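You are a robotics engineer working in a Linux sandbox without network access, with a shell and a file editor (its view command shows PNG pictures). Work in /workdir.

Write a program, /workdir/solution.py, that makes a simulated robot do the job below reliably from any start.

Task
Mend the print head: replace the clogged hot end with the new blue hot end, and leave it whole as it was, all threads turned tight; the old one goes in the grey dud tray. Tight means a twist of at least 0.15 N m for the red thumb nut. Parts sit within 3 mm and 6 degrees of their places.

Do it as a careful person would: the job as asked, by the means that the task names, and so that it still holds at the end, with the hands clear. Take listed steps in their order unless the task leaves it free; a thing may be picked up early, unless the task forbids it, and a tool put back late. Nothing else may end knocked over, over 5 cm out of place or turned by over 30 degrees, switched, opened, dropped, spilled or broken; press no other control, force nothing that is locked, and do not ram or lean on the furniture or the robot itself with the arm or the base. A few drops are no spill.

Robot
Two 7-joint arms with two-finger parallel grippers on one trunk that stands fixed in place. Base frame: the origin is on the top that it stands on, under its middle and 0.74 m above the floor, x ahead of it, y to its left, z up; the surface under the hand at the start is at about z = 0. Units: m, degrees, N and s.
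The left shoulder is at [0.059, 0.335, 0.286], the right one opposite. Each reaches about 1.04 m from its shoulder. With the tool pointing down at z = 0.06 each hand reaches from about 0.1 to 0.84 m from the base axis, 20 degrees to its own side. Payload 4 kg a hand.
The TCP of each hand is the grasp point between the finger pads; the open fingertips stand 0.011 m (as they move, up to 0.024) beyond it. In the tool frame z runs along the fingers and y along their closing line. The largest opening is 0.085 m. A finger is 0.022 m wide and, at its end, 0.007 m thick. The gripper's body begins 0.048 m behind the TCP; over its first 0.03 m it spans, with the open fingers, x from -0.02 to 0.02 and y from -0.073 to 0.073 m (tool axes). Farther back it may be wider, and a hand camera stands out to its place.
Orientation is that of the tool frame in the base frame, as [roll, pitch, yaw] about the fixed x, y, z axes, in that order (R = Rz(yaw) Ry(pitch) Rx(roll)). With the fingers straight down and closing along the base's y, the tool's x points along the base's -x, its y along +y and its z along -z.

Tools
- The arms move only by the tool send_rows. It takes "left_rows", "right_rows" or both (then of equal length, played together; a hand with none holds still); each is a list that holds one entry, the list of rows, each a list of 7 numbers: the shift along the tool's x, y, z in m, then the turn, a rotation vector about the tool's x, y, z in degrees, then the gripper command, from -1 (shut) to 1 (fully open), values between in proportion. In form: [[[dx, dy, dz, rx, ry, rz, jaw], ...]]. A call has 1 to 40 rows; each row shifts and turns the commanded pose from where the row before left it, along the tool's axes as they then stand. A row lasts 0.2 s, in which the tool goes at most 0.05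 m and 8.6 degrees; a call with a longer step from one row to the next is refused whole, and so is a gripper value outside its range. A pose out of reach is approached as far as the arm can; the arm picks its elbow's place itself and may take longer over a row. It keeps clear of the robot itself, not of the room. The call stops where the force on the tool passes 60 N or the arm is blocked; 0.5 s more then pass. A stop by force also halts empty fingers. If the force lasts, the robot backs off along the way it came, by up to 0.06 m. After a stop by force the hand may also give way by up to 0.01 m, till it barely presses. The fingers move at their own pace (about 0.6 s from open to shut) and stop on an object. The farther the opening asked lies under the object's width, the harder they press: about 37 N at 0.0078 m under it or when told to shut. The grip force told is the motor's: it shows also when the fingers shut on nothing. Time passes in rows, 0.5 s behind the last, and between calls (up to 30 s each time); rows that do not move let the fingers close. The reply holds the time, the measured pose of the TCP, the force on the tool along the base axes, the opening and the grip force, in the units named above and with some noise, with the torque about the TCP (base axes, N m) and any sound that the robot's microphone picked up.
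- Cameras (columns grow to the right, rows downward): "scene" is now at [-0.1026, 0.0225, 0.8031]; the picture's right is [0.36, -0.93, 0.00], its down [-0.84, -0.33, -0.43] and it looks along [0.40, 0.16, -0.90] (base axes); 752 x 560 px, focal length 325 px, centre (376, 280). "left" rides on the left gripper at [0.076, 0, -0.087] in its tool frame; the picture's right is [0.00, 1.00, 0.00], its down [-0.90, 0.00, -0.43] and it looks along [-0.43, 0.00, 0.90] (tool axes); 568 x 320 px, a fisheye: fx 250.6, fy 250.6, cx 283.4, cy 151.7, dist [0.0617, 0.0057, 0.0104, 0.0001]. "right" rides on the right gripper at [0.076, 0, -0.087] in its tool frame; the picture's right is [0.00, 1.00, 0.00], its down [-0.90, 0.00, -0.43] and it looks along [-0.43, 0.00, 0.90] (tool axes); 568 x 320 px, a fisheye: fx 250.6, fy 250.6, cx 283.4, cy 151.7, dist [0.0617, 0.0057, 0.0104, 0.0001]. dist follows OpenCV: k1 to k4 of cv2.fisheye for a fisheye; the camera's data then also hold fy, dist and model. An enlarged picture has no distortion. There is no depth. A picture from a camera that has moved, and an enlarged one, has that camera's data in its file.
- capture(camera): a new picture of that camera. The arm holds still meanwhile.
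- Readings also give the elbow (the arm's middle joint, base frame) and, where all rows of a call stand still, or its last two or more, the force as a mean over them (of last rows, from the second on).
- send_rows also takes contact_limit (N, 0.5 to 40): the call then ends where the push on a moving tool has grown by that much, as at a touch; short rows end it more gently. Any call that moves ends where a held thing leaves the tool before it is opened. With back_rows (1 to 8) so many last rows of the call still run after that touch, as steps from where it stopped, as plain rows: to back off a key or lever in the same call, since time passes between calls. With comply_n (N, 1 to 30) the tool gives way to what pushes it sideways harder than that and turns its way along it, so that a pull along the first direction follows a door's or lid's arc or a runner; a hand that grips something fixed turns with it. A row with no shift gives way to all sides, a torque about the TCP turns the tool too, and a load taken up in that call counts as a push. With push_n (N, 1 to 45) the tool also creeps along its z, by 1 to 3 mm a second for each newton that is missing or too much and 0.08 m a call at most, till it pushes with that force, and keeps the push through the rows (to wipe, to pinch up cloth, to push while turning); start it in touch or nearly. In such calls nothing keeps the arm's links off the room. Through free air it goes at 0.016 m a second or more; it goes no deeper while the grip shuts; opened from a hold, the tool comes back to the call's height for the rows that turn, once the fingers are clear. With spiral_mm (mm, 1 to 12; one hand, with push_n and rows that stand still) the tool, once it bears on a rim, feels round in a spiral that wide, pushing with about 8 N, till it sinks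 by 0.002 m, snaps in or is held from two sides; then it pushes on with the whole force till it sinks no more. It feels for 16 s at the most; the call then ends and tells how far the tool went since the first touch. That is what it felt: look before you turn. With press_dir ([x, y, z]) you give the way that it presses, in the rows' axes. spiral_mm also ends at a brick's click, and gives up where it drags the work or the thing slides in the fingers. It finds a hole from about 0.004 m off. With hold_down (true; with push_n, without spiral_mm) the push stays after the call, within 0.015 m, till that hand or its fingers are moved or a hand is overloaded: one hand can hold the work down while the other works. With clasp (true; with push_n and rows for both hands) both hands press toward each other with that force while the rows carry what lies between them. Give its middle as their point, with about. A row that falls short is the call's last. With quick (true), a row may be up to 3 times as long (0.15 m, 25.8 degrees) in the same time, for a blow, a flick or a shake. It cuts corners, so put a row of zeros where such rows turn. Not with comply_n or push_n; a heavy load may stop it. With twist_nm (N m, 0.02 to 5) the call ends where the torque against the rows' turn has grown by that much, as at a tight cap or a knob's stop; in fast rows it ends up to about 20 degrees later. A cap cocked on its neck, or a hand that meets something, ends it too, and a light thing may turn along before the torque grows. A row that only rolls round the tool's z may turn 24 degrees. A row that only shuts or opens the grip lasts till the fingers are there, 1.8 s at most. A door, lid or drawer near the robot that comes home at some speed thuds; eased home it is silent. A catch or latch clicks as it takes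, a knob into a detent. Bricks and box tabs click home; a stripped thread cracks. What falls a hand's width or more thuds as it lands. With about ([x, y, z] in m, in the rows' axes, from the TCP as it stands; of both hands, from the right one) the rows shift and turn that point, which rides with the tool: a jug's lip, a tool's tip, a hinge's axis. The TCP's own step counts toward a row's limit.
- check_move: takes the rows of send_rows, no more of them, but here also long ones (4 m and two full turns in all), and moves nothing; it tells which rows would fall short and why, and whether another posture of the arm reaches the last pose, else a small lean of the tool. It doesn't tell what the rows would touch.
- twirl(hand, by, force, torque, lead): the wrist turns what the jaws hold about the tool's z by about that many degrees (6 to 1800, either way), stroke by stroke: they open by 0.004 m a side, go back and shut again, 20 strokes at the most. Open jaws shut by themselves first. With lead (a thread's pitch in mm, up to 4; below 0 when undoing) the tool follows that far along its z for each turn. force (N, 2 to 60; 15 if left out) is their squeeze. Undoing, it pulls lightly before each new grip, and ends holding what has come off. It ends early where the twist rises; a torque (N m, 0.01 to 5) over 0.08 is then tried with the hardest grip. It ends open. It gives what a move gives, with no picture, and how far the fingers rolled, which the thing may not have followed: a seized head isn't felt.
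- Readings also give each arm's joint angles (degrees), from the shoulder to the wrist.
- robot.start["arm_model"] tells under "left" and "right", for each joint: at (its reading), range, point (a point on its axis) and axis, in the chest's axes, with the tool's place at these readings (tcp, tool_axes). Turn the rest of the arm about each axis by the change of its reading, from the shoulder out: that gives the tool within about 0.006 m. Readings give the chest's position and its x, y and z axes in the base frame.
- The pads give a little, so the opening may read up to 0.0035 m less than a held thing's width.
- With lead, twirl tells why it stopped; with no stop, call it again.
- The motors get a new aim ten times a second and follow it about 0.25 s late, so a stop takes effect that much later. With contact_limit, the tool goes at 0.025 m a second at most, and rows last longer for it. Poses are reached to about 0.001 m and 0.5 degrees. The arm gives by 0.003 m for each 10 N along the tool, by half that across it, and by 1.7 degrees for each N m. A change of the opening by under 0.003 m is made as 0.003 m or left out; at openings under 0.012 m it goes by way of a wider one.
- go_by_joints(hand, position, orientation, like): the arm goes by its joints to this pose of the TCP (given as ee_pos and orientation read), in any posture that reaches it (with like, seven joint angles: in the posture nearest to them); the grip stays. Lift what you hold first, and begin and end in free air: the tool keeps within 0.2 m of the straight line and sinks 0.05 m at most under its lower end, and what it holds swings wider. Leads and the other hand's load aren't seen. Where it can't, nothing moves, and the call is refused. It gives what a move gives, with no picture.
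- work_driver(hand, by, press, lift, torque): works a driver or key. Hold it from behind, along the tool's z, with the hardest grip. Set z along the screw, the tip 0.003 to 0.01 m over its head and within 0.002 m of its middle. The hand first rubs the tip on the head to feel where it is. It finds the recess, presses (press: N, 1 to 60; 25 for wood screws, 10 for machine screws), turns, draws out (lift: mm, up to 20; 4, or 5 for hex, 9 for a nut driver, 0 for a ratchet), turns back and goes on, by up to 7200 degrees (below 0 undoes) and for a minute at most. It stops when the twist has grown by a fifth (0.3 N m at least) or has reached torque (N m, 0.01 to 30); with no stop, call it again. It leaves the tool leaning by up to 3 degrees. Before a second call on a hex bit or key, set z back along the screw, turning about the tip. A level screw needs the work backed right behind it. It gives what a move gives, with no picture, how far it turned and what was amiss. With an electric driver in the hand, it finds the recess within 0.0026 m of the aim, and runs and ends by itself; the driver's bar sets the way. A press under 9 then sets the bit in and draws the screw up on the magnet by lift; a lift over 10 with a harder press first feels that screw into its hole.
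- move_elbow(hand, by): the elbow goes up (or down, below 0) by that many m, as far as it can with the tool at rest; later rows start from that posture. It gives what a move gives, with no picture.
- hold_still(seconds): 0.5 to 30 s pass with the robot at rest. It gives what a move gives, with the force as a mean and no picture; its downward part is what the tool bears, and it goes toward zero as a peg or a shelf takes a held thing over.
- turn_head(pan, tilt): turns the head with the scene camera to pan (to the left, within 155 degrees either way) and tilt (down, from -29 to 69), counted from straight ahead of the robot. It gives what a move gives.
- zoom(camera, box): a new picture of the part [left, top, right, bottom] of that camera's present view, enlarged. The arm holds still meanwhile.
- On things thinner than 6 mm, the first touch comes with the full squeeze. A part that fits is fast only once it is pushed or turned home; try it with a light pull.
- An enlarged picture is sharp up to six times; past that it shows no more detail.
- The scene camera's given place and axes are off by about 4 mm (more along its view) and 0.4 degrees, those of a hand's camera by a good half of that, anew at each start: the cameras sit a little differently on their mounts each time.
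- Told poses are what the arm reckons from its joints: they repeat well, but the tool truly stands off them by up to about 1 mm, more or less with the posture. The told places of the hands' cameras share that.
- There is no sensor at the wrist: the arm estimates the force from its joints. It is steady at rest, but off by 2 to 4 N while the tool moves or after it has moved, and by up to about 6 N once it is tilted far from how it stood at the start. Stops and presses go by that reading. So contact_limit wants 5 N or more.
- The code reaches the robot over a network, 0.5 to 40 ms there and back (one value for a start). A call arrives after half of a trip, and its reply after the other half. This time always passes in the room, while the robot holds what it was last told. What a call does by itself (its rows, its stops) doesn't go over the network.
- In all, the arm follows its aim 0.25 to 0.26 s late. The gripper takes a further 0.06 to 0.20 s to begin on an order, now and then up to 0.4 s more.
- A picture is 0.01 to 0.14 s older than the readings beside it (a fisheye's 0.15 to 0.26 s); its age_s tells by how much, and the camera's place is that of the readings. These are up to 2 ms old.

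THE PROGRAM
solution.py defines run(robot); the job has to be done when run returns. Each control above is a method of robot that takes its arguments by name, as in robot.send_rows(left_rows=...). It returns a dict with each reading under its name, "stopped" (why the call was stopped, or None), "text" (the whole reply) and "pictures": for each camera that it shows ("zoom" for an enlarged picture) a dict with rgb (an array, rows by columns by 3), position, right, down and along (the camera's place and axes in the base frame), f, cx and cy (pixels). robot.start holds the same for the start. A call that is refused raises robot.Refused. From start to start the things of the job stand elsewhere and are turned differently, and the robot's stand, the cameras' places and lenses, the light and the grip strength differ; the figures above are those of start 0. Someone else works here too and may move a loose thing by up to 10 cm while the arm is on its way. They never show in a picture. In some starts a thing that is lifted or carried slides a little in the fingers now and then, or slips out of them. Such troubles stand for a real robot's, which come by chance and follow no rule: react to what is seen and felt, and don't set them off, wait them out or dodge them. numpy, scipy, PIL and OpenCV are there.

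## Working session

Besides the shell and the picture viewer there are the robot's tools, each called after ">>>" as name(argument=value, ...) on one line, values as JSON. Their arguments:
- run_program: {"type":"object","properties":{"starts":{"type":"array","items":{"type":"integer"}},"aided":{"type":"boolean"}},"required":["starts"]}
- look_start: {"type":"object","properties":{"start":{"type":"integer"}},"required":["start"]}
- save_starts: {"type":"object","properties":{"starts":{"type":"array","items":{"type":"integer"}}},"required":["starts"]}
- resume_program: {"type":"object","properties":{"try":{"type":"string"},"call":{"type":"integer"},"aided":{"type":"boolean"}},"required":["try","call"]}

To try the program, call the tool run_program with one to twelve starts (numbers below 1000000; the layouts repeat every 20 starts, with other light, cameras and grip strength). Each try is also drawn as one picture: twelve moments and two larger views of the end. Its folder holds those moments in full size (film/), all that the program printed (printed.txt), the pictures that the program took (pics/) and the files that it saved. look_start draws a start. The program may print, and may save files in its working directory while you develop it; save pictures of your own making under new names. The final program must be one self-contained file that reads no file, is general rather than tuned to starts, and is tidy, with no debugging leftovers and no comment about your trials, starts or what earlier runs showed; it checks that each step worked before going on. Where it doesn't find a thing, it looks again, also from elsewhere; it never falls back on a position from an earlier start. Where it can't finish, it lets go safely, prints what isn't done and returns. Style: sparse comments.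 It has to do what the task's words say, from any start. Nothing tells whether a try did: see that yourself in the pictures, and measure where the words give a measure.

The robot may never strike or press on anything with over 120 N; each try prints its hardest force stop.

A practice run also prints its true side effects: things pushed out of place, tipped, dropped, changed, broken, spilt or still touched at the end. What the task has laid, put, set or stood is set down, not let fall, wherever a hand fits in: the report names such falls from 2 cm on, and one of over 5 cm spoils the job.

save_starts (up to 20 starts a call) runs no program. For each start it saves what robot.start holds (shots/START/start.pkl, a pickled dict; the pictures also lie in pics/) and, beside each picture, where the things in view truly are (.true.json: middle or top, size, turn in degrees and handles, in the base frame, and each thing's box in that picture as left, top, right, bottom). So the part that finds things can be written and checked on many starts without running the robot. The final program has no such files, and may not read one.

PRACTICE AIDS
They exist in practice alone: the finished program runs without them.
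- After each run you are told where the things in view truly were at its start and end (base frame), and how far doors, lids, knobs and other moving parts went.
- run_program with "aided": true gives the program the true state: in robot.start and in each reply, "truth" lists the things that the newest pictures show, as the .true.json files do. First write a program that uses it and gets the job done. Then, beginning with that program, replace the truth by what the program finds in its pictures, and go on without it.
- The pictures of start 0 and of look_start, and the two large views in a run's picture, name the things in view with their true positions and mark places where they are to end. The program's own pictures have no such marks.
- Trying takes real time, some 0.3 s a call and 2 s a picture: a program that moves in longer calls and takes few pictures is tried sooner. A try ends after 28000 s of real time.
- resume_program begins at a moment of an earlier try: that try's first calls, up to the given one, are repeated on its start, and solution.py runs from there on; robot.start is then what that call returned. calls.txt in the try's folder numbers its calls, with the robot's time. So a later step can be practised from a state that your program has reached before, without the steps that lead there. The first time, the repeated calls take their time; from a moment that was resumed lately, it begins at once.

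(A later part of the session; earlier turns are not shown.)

>>> run_program(starts=[2395,2407,2429,2443,2461,2486,2512,2534,2553,2576,2590,2618])

```text
start 2395: the program ran to its end; ended at 1078 s after 547 calls; force stops 0; side effects: none; picture: runs/057_start2395/film.png
truly, at the start (base frame, m): new blue hot end middle [0.468, -0.258, 0.021], turned 40.0 degrees; orange fan shroud middle [0.319, -0.07, 0.054], turned -90.0 degrees; red thumb nut middle [0.33, -0.03, 0.065], turned -90.0 degrees; red thumb nut middle [0.33, -0.11, 0.065], turned -90.0 degrees; clogged hot end middle [0.326, -0.07, 0.041], turned -90.0 degrees; dud tray top [0.385, 0.105, 0.014], turned -90.0 degrees; print head leaflet middle [0.622, -0.008, 0.133], turned -90.0 degrees; grey dud tray middle [0.385, 0.105, 0.023], turned -90.0 degrees; print head carriage middle [0.346, -0.07, 0.044], turned -90.0 degrees; print head board middle [0.35, -0.07, 0.015], turned -90.0 degrees
truly, at the end (base frame, m): new blue hot end middle [0.327, -0.07, 0.041], turned -90.0 degrees; orange fan shroud middle [0.319, -0.071, 0.054], turned -90.0 degrees; red thumb nut middle [0.33, -0.03, 0.065], turned 71.0 degrees; red thumb nut middle [0.33, -0.11, 0.065], turned 148.0 degrees; clogged hot end middle [0.386, 0.104, 0.025], turned -180.0 degrees; dud tray top [0.385, 0.105, 0.014], turned -90.0 degrees; print head carriage middle [0.346, -0.07, 0.044], turned -90.0 degrees; print head board middle [0.35, -0.07, 0.015], turned -90.0 degrees; grey dud tray middle [0.385, 0.105, 0.023], turned -90.0 degrees; print head leaflet middle [0.622, -0.008, 0.133], turned -90.0 degrees
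The left nut took 0.28 N m, with its top at 74.1 mm.
The right nut took 0.28 N m, with its top at 74.2 mm.
The print head is mended.

start 2407: the program ran to its end; ended at 1080 s after 554 calls; force stops 0; side effects: none; picture: runs/057_start2407/film.png
truly, at the start (base frame, m): new blue hot end middle [0.504, -0.19, 0.011], turned -72.0 degrees; orange fan shroud middle [0.319, -0.02, 0.054], turned -90.0 degrees; red thumb nut middle [0.33, 0.02, 0.065], turned -90.0 degrees; red thumb nut middle [0.33, -0.06, 0.065], turned -90.0 degrees; clogged hot end middle [0.326, -0.02, 0.041], turned -90.0 degrees; dud tray top [0.385, 0.155, 0.014], turned -90.0 degrees; print head carriage middle [0.346, -0.02, 0.044], turned -90.0 degrees; grey dud tray middle [0.385, 0.155, 0.023], turned -90.0 degrees; print head leaflet middle [0.617, 0.004, 0.133], turned -90.0 degrees; print head board middle [0.35, -0.02, 0.015], turned -90.0 degrees
truly, at the end (base frame, m): new blue hot end middle [0.327, -0.019, 0.041], turned -91.0 degrees; orange fan shroud middle [0.319, -0.019, 0.054], turned -91.0 degrees; red thumb nut middle [0.331, 0.02, 0.065], turned -81.0 degrees; red thumb nut middle [0.33, -0.06, 0.065], turned 142.0 degrees; clogged hot end middle [0.386, 0.155, 0.025], turned 180.0 degrees; dud tray top [0.385, 0.155, 0.014], turned -90.0 degrees; print head carriage middle [0.346, -0.02, 0.044], turned -91.0 degrees; print head board middle [0.35, -0.02, 0.015], turned -90.0 degrees; grey dud tray middle [0.385, 0.155, 0.023], turned -90.0 degrees; print head leaflet middle [0.617, 0.004, 0.133], turned -90.0 degrees
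The left nut took 0.28 N m, with its top at 74.0 mm.
The right nut took 0.28 N m, with its top at 73.8 mm.
The print head is mended.

start 2429: the program ran to its end; ended at 1006 s after 522 calls; force stops 0; side effects: none; picture: runs/057_start2429/film.png
truly, at the start (base frame, m): new blue hot end middle [0.387, -0.317, 0.021], turned 95.0 degrees; orange fan shroud middle [0.319, -0.12, 0.054], turned -90.0 degrees; red thumb nut middle [0.33, -0.08, 0.065], turned -90.0 degrees; red thumb nut middle [0.33, -0.16, 0.065], turned -90.0 degrees; clogged hot end middle [0.326, -0.12, 0.041], turned -90.0 degrees; dud tray top [0.385, 0.055, 0.014], turned -90.0 degrees; print head leaflet middle [0.621, -0.157, 0.133], turned -89.0 degrees; grey dud tray middle [0.385, 0.055, 0.023], turned -90.0 degrees; print head carriage middle [0.346, -0.12, 0.044], turned -90.0 degrees; print head board middle [0.35, -0.12, 0.015], turned -90.0 degrees
truly, at the end (base frame, m): new blue hot end middle [0.327, -0.12, 0.041], turned -90.0 degrees; orange fan shroud middle [0.319, -0.12, 0.054], turned -91.0 degrees; red thumb nut middle [0.33, -0.08, 0.065], turned 112.0 degrees; red thumb nut middle [0.33, -0.16, 0.065], turned 140.0 degrees; clogged hot end middle [0.384, 0.054, 0.025], turned 179.0 degrees; dud tray top [0.385, 0.055, 0.014], turned -90.0 degrees; print head carriage middle [0.346, -0.12, 0.044], turned -90.0 degrees; print head board middle [0.35, -0.12, 0.015], turned -90.0 degrees; grey dud tray middle [0.385, 0.055, 0.023], turned -90.0 degrees; print head leaflet middle [0.621, -0.157, 0.133], turned -89.0 degrees
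The left nut took 0.28 N m, with its top at 74.1 mm.
The right nut took 0.28 N m, with its top at 74.0 mm.
The print head is mended.

start 2443: the program ran to its end; ended at 960 s after 507 calls; force stops 0; side effects: none; picture: runs/057_start2443/film.png
truly, at the start (base frame, m): new blue hot end middle [0.365, -0.226, 0.021], turned 47.0 degrees; orange fan shroud middle [0.319, -0.02, 0.054], turned -90.0 degrees; red thumb nut middle [0.33, 0.02, 0.065], turned -90.0 degrees; red thumb nut middle [0.33, -0.06, 0.065], turned -90.0 degrees; clogged hot end middle [0.326, -0.02, 0.041], turned -90.0 degrees; dud tray top [0.35, 0.111, 0.014], turned -30.0 degrees; grey dud tray middle [0.35, 0.111, 0.023], turned -30.0 degrees; print head carriage middle [0.346, -0.02, 0.044], turned -90.0 degrees; print head leaflet middle [0.609, -0.068, 0.133], turned -91.0 degrees; print head board middle [0.35, -0.02, 0.015], turned -90.0 degrees
truly, at the end (base frame, m): new blue hot end middle [0.326, -0.019, 0.041], turned -91.0 degrees; orange fan shroud middle [0.319, -0.019, 0.054], turned -90.0 degrees; red thumb nut middle [0.33, 0.02, 0.065], turned -106.0 degrees; red thumb nut middle [0.33, -0.06, 0.065], turned 99.0 degrees; clogged hot end middle [0.351, 0.114, 0.025], turned -121.0 degrees; dud tray top [0.35, 0.111, 0.014], turned -30.0 degrees; print head carriage middle [0.346, -0.02, 0.044], turned -90.0 degrees; print head board middle [0.35, -0.02, 0.015], turned -90.0 degrees; grey dud tray middle [0.35, 0.111, 0.023], turned -30.0 degrees; print head leaflet middle [0.609, -0.068, 0.133], turned -91.0 degrees
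The left nut took 0.28 N m, with its top at 73.8 mm.
The right nut took 0.28 N m, with its top at 73.9 mm.
The print head is mended.

start 2461: the program ran to its end; ended at 1005 s after 520 calls; force stops 0; side effects: none; picture: runs/057_start2461/film.png
truly, at the start (base frame, m): new blue hot end middle [0.423, -0.137, 0.021], turned -21.0 degrees; orange fan shroud middle [0.319, -0.02, 0.054], turned -90.0 degrees; red thumb nut middle [0.33, 0.02, 0.065], turned -90.0 degrees; red thumb nut middle [0.33, -0.06, 0.065], turned -90.0 degrees; clogged hot end middle [0.326, -0.02, 0.041], turned -90.0 degrees; dud tray top [0.385, 0.155, 0.014], turned -90.0 degrees; print head carriage middle [0.346, -0.02, 0.044], turned -90.0 degrees; print head leaflet middle [0.614, -0.023, 0.133], turned -93.0 degrees; grey dud tray middle [0.385, 0.155, 0.023], turned -90.0 degrees; print head board middle [0.35, -0.02, 0.015], turned -90.0 degrees
truly, at the end (base frame, m): new blue hot end middle [0.327, -0.018, 0.041], turned -90.0 degrees; orange fan shroud middle [0.32, -0.019, 0.054], turned -90.0 degrees; red thumb nut middle [0.33, 0.02, 0.065], turned -100.0 degrees; red thumb nut middle [0.331, -0.06, 0.065], turned 145.0 degrees; clogged hot end middle [0.388, 0.155, 0.025], turned -179.0 degrees; dud tray top [0.385, 0.155, 0.014], turned -90.0 degrees; print head carriage middle [0.346, -0.02, 0.044], turned -89.0 degrees; print head board middle [0.35, -0.02, 0.015], turned -90.0 degrees; grey dud tray middle [0.385, 0.155, 0.023], turned -90.0 degrees; print head leaflet middle [0.614, -0.023, 0.133], turned -93.0 degrees
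The left nut took 0.28 N m, with its top at 74.0 mm.
The right nut took 0.28 N m, with its top at 73.9 mm.
The print head is mended.

start 2486: the program ran to its end; ended at 1117 s after 587 calls; force stops 0; side effects: none; picture: runs/057_start2486/film.png
truly, at the start (base frame, m): new blue hot end middle [0.326, -0.178, 0.021], turned -81.0 degrees; orange fan shroud middle [0.269, 0.03, 0.054], turned -90.0 degrees; red thumb nut middle [0.28, 0.07, 0.065], turned -90.0 degrees; red thumb nut middle [0.28, -0.01, 0.065], turned -90.0 degrees; clogged hot end middle [0.276, 0.03, 0.041], turned -90.0 degrees; dud tray top [0.335, 0.205, 0.014], turned -90.0 degrees; grey dud tray middle [0.335, 0.205, 0.023], turned -90.0 degrees; print head leaflet middle [0.564, 0.031, 0.133], turned -92.0 degrees; print head carriage middle [0.296, 0.03, 0.044], turned -90.0 degrees; print head board middle [0.3, 0.03, 0.015], turned -90.0 degrees
truly, at the end (base frame, m): new blue hot end middle [0.276, 0.03, 0.041], turned -91.0 degrees; orange fan shroud middle [0.268, 0.03, 0.054], turned -89.0 degrees; red thumb nut middle [0.28, 0.07, 0.065], turned 86.0 degrees; red thumb nut middle [0.28, -0.01, 0.065], turned 121.0 degrees; clogged hot end middle [0.336, 0.204, 0.025], turned -180.0 degrees; dud tray top [0.335, 0.205, 0.014], turned -90.0 degrees; print head carriage middle [0.296, 0.03, 0.044], turned -90.0 degrees; print head board middle [0.3, 0.03, 0.015], turned -90.0 degrees; grey dud tray middle [0.335, 0.205, 0.023], turned -90.0 degrees; print head leaflet middle [0.564, 0.031, 0.133], turned -92.0 degrees
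Trying again: it slipped out of the fingers
Trying again: the arm did not get where it was sent
The left nut took 0.28 N m, with its top at 73.9 mm.
The right nut took 0.28 N m, with its top at 74.2 mm.
The print head is mended.

start 2512: the program ran to its end; ended at 984 s after 499 calls; force stops 0; side effects: none; picture: runs/057_start2512/film.png
truly, at the start (base frame, m): new blue hot end middle [0.339, -0.177, 0.021], turned -34.0 degrees; orange fan shroud middle [0.269, 0.03, 0.054], turned -90.0 degrees; red thumb nut middle [0.28, 0.07, 0.065], turned -90.0 degrees; red thumb nut middle [0.28, -0.01, 0.065], turned -90.0 degrees; clogged hot end middle [0.276, 0.03, 0.041], turned -90.0 degrees; dud tray top [0.335, 0.205, 0.014], turned -90.0 degrees; grey dud tray middle [0.335, 0.205, 0.023], turned -90.0 degrees; print head leaflet middle [0.565, 0.03, 0.133], turned -90.0 degrees; print head carriage middle [0.296, 0.03, 0.044], turned -90.0 degrees; print head board middle [0.3, 0.03, 0.015], turned -90.0 degrees
truly, at the end (base frame, m): new blue hot end middle [0.277, 0.031, 0.041], turned -91.0 degrees; orange fan shroud middle [0.27, 0.031, 0.054], turned -91.0 degrees; red thumb nut middle [0.281, 0.07, 0.065], turned 85.0 degrees; red thumb nut middle [0.28, -0.01, 0.065], turned -160.0 degrees; clogged hot end middle [0.336, 0.204, 0.025], turned -180.0 degrees; dud tray top [0.335, 0.205, 0.014], turned -90.0 degrees; print head carriage middle [0.296, 0.03, 0.044], turned -91.0 degrees; print head board middle [0.3, 0.03, 0.015], turned -90.0 degrees; grey dud tray middle [0.335, 0.205, 0.023], turned -90.0 degrees; print head leaflet middle [0.565, 0.03, 0.133], turned -90.0 degrees
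Trying again: it slipped out of the fingers
The left nut took 0.28 N m, with its top at 73.9 mm.
The right nut took 0.28 N m, with its top at 73.8 mm.
The print head is mended.

start 2534: the program ran to its end; ended at 1004 s after 526 calls; force stops 0; side effects: none; picture: runs/057_start2534/film.png
truly, at the start (base frame, m): new blue hot end middle [0.308, -0.183, 0.021], turned 66.0 degrees; orange fan shroud middle [0.269, -0.02, 0.054], turned -90.0 degrees; red thumb nut middle [0.28, 0.02, 0.065], turned -90.0 degrees; red thumb nut middle [0.28, -0.06, 0.065], turned -90.0 degrees; clogged hot end middle [0.276, -0.02, 0.041], turned -90.0 degrees; dud tray top [0.335, 0.155, 0.014], turned -90.0 degrees; print head leaflet middle [0.567, -0.052, 0.133], turned -91.0 degrees; print head carriage middle [0.296, -0.02, 0.044], turned -90.0 degrees; grey dud tray middle [0.335, 0.155, 0.023], turned -90.0 degrees; print head board middle [0.3, -0.02, 0.015], turned -90.0 degrees
truly, at the end (base frame, m): new blue hot end middle [0.276, -0.019, 0.041], turned -90.0 degrees; orange fan shroud middle [0.27, -0.019, 0.054], turned -90.0 degrees; red thumb nut middle [0.28, 0.02, 0.065], turned 101.0 degrees; red thumb nut middle [0.28, -0.06, 0.065], turned 172.0 degrees; clogged hot end middle [0.336, 0.155, 0.025], turned 180.0 degrees; dud tray top [0.335, 0.155, 0.014], turned -90.0 degrees; print head carriage middle [0.296, -0.02, 0.044], turned -90.0 degrees; print head board middle [0.3, -0.02, 0.015], turned -90.0 degrees; grey dud tray middle [0.335, 0.155, 0.023], turned -90.0 degrees; print head leaflet middle [0.567, -0.052, 0.133], turned -91.0 degrees
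The left nut took 0.28 N m, with its top at 73.9 mm.
The right nut took 0.28 N m, with its top at 73.9 mm.
The print head is mended.

start 2553: the program ran to its end; ended at 1042 s after 556 calls; force stops 0; side effects: none; picture: runs/057_start2553/film.png
truly, at the start (base frame, m): new blue hot end middle [0.458, -0.158, 0.021], turned -97.0 degrees; orange fan shroud middle [0.319, 0.03, 0.054], turned -90.0 degrees; red thumb nut middle [0.33, 0.07, 0.065], turned -90.0 degrees; red thumb nut middle [0.33, -0.01, 0.065], turned -90.0 degrees; clogged hot end middle [0.326, 0.03, 0.041], turned -90.0 degrees; dud tray top [0.385, 0.205, 0.014], turned -90.0 degrees; grey dud tray middle [0.385, 0.205, 0.023], turned -90.0 degrees; print head leaflet middle [0.609, -0.051, 0.133], turned -90.0 degrees; print head carriage middle [0.346, 0.03, 0.044], turned -90.0 degrees; print head board middle [0.35, 0.03, 0.015], turned -90.0 degrees
truly, at the end (base frame, m): new blue hot end middle [0.327, 0.03, 0.041], turned -91.0 degrees; orange fan shroud middle [0.319, 0.031, 0.054], turned -91.0 degrees; red thumb nut middle [0.33, 0.07, 0.065], turned -100.0 degrees; red thumb nut middle [0.33, -0.01, 0.065], turned 98.0 degrees; clogged hot end middle [0.384, 0.206, 0.025], turned 180.0 degrees; dud tray top [0.385, 0.205, 0.014], turned -90.0 degrees; print head carriage middle [0.346, 0.03, 0.044], turned -90.0 degrees; print head board middle [0.35, 0.03, 0.015], turned -90.0 degrees; print head leaflet middle [0.609, -0.051, 0.133], turned -90.0 degrees; grey dud tray middle [0.385, 0.205, 0.023], turned -90.0 degrees
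The left nut took 0.28 N m, with its top at 73.9 mm.
Trying again: the fingers missed the right nut
The right nut took 0.28 N m, with its top at 73.8 mm.
The print head is mended.

start 2576: the program ran to its end; ended at 976 s after 513 calls; force stops 0; side effects: none; picture: runs/057_start2576/film.png
truly, at the start (base frame, m): new blue hot end middle [0.383, -0.051, 0.021], turned -77.0 degrees; orange fan shroud middle [0.319, 0.08, 0.054], turned -90.0 degrees; red thumb nut middle [0.33, 0.12, 0.065], turned -90.0 degrees; red thumb nut middle [0.33, 0.04, 0.065], turned -90.0 degrees; clogged hot end middle [0.326, 0.08, 0.041], turned -90.0 degrees; dud tray top [0.385, 0.255, 0.014], turned -90.0 degrees; grey dud tray middle [0.385, 0.255, 0.023], turned -90.0 degrees; print head leaflet middle [0.616, 0.161, 0.133], turned -92.0 degrees; print head carriage middle [0.346, 0.08, 0.044], turned -90.0 degrees; print head board middle [0.35, 0.08, 0.015], turned -90.0 degrees
truly, at the end (base frame, m): new blue hot end middle [0.327, 0.08, 0.041], turned -90.0 degrees; orange fan shroud middle [0.319, 0.08, 0.054], turned -89.0 degrees; red thumb nut middle [0.33, 0.12, 0.065], turned -47.0 degrees; red thumb nut middle [0.33, 0.04, 0.065], turned 136.0 degrees; clogged hot end middle [0.386, 0.256, 0.025], turned 180.0 degrees; dud tray top [0.385, 0.255, 0.014], turned -90.0 degrees; print head carriage middle [0.346, 0.08, 0.044], turned -90.0 degrees; print head board middle [0.35, 0.08, 0.015], turned -90.0 degrees; grey dud tray middle [0.385, 0.255, 0.023], turned -90.0 degrees; print head leaflet middle [0.616, 0.161, 0.133], turned -92.0 degrees
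The left nut took 0.28 N m, with its top at 74.1 mm.
The right nut took 0.28 N m, with its top at 74.1 mm.
The print head is mended.

start 2590: the program ran to its end; ended at 976 s after 501 calls; force stops 0; side effects: none; picture: runs/057_start2590/film.png
truly, at the start (base frame, m): new blue hot end middle [0.406, -0.14, 0.021], turned 99.0 degrees; orange fan shroud middle [0.319, -0.02, 0.054], turned -90.0 degrees; red thumb nut middle [0.33, 0.02, 0.065], turned -90.0 degrees; red thumb nut middle [0.33, -0.06, 0.065], turned -90.0 degrees; clogged hot end middle [0.326, -0.02, 0.041], turned -90.0 degrees; dud tray top [0.385, 0.155, 0.014], turned -90.0 degrees; grey dud tray middle [0.385, 0.155, 0.023], turned -90.0 degrees; print head leaflet middle [0.613, -0.024, 0.133], turned -93.0 degrees; print head carriage middle [0.346, -0.02, 0.044], turned -90.0 degrees; print head board middle [0.35, -0.02, 0.015], turned -90.0 degrees
truly, at the end (base frame, m): new blue hot end middle [0.327, -0.02, 0.041], turned -90.0 degrees; orange fan shroud middle [0.32, -0.02, 0.054], turned -90.0 degrees; red thumb nut middle [0.33, 0.02, 0.065], turned -106.0 degrees; red thumb nut middle [0.33, -0.06, 0.065], turned 121.0 degrees; clogged hot end middle [0.385, 0.154, 0.025], turned -180.0 degrees; dud tray top [0.385, 0.155, 0.014], turned -90.0 degrees; print head carriage middle [0.346, -0.02, 0.044], turned -89.0 degrees; print head board middle [0.35, -0.02, 0.015], turned -90.0 degrees; print head leaflet middle [0.613, -0.024, 0.133], turned -93.0 degrees; grey dud tray middle [0.385, 0.155, 0.023], turned -90.0 degrees
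The left nut took 0.28 N m, with its top at 74.1 mm.
The right nut took 0.28 N m, with its top at 73.9 mm.
The print head is mended.

start 2618: the program ran to its end; ended at 1038 s after 539 calls; force stops 0; side effects: none; picture: runs/057_start2618/film.png
truly, at the start (base frame, m): new blue hot end middle [0.325, -0.163, 0.021], turned 71.0 degrees; orange fan shroud middle [0.269, 0.03, 0.054], turned -90.0 degrees; red thumb nut middle [0.28, 0.07, 0.065], turned -90.0 degrees; red thumb nut middle [0.28, -0.01, 0.065], turned -90.0 degrees; clogged hot end middle [0.276, 0.03, 0.041], turned -90.0 degrees; dud tray top [0.335, 0.205, 0.014], turned -90.0 degrees; grey dud tray middle [0.335, 0.205, 0.023], turned -90.0 degrees; print head leaflet middle [0.563, 0.014, 0.133], turned -87.0 degrees; print head carriage middle [0.296, 0.03, 0.044], turned -90.0 degrees; print head board middle [0.3, 0.03, 0.015], turned -90.0 degrees
truly, at the end (base frame, m): new blue hot end middle [0.277, 0.031, 0.041], turned -91.0 degrees; orange fan shroud middle [0.269, 0.031, 0.054], turned -91.0 degrees; red thumb nut middle [0.281, 0.07, 0.065], turned 126.0 degrees; red thumb nut middle [0.28, -0.01, 0.065], turned 118.0 degrees; clogged hot end middle [0.335, 0.205, 0.025], turned -179.0 degrees; dud tray top [0.335, 0.205, 0.014], turned -90.0 degrees; print head carriage middle [0.296, 0.03, 0.044], turned -91.0 degrees; print head board middle [0.3, 0.03, 0.015], turned -90.0 degrees; grey dud tray middle [0.335, 0.205, 0.023], turned -90.0 degrees; print head leaflet middle [0.563, 0.014, 0.133], turned -87.0 degrees
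Trying again: the fingers missed the left nut
The left nut took 0.28 N m, with its top at 73.9 mm.
The right nut took 0.28 N m, with its top at 74.1 mm.
The print head is mended.
```

```bash
cd /workdir
cmp solution.py runs/057_start2618/solution.py && cmp solution.py final_v6.py && echo "same as run"; grep -n "open(\|pickle\|truth\|print(" solution.py; grep -n "#" solution.py; awk 'length>120' solution.py | wc -l
python - <<'E'
import cv2,glob,numpy as np
ims=[]
for d in sorted(glob.glob('runs/057_*')):
    im=cv2.imread(d+'/film.png'); c=cv2.resize(im[600:,640:],(480,300)); cv2.putText(c,d[-4:],(6,290),0,0.7,(0,255,255),2); ims.append(c)
cv2.imwrite('v/b.png',np.vstack([np.hstack(ims[i:i+3]) for i in range(0,12,3)]))
E
```

```text
same as run
1235:        print(f'The {nut.name} took {TIGHT} N m, with its top at {nut.pose[2, 3] + 5 - self.height(0):.1f} mm.')
1309:                print(f'Trying again: {trouble}')
1326:        print(f'Opening the head again to get at the {nut.name}.')
1379:    print('Not done: ' + '; '.join(words for words, _ in job.todo) if job.todo else 'The print head is mended.')
61:# A shape is a list of convex solids; a solid's tone is the look by which it shows in a picture.
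103:# The head's frame lies on the table between the studs, with x toward the motor.
130:# A grip site: where the pads meet the part, their closing line (None: any across its axis), its width there,
131:# and how far the fingertips go beyond that point.
133:# area: that of the first solid's tone, from above; room: free radius wanted on the mat;
134:# entry: how far above its seat the part first meets its guides; slack: from where on it counts as in;
135:# attitudes: guesses at how it may lie.
276:            # A nut's glossy flank mirrors the mat and shows as a thin, dark orange band.
487:# An aim is a pose of the hand: x, y, z, yaw, pitch, roll. At yaw 0 its camera is on the side toward the robot.
682:        # The camera's place is tied to the TCP's reading, since that is what moves are judged by.
0
```

View /workdir/v/b.png

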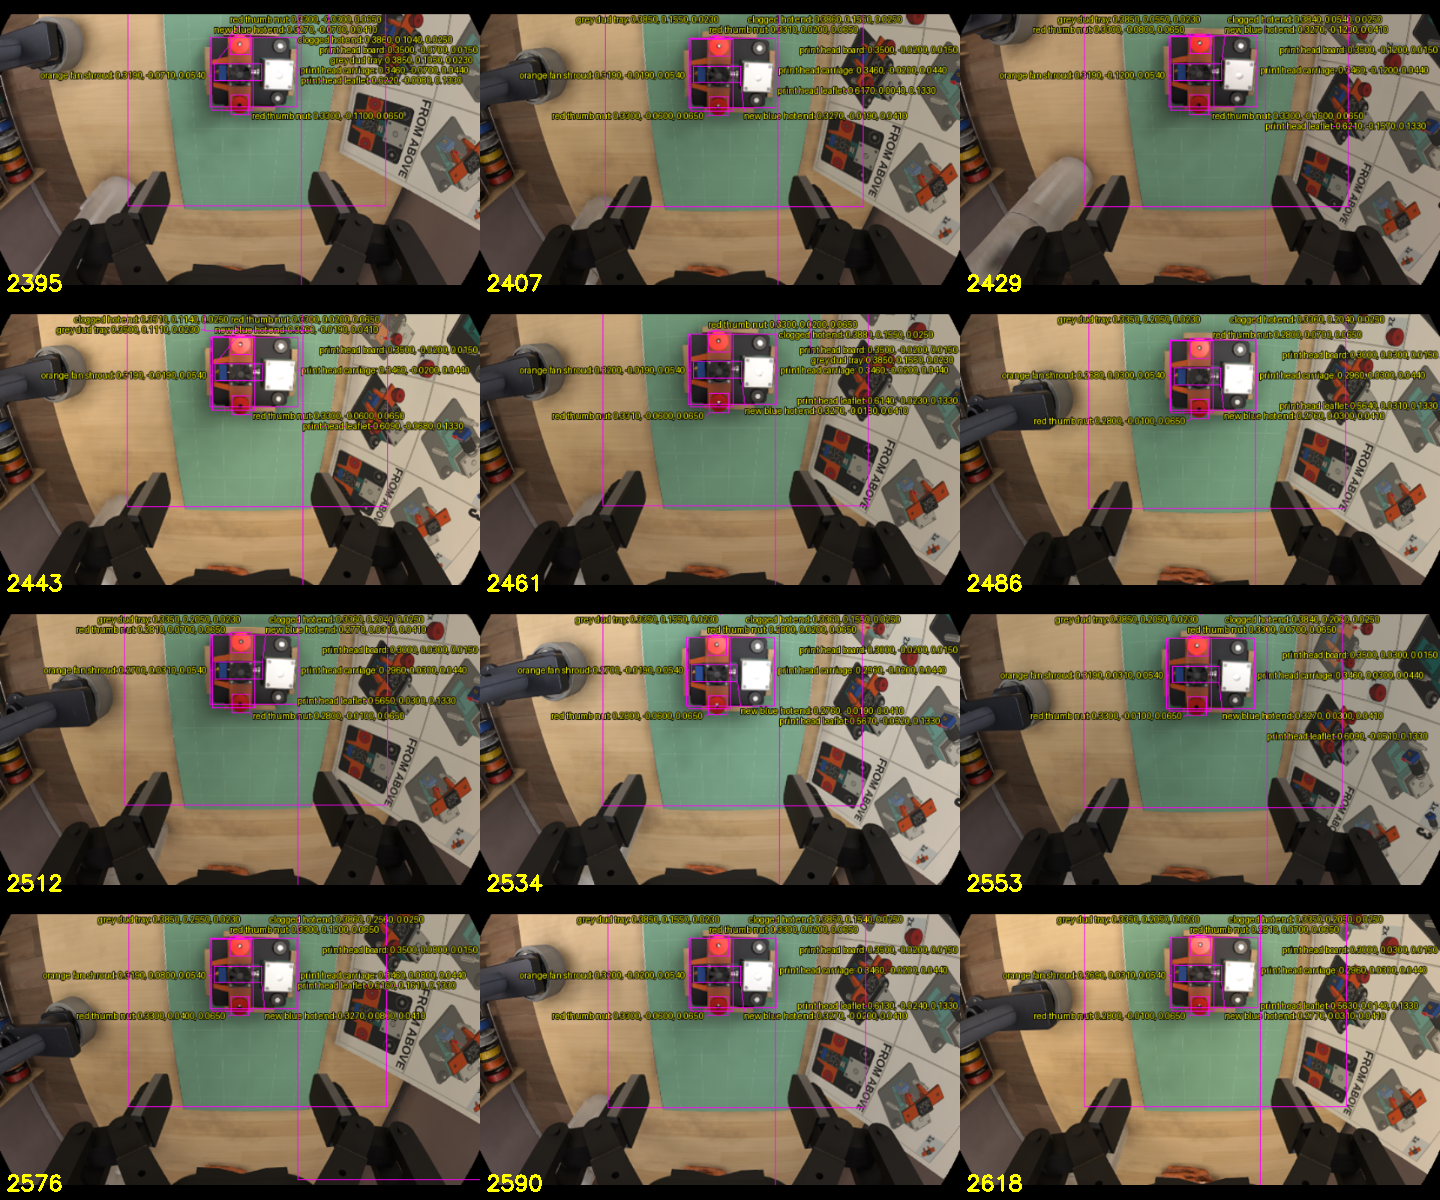

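View /workdir/runs/057_start2486/film.png

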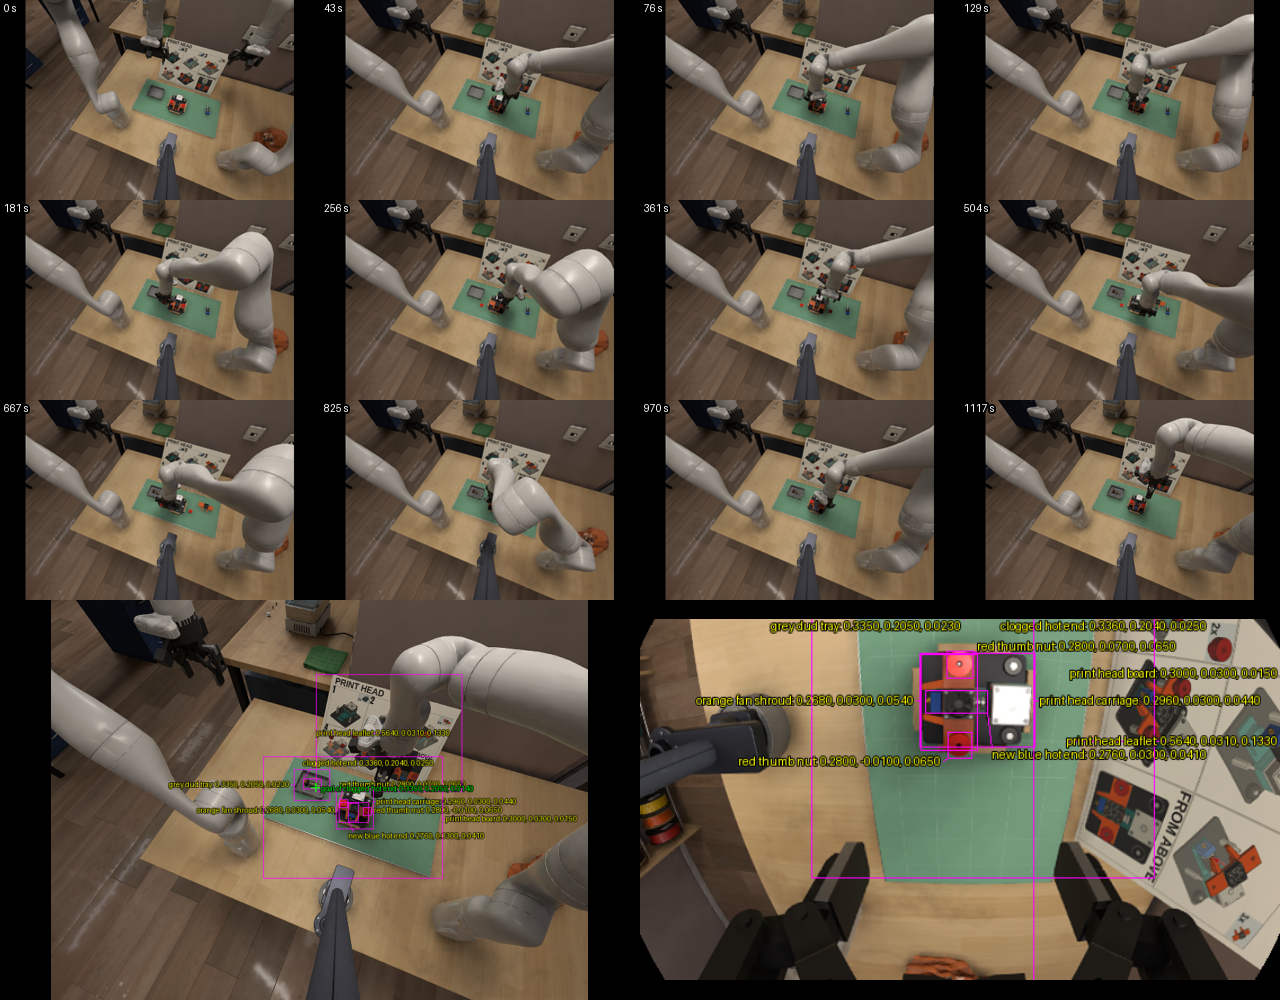

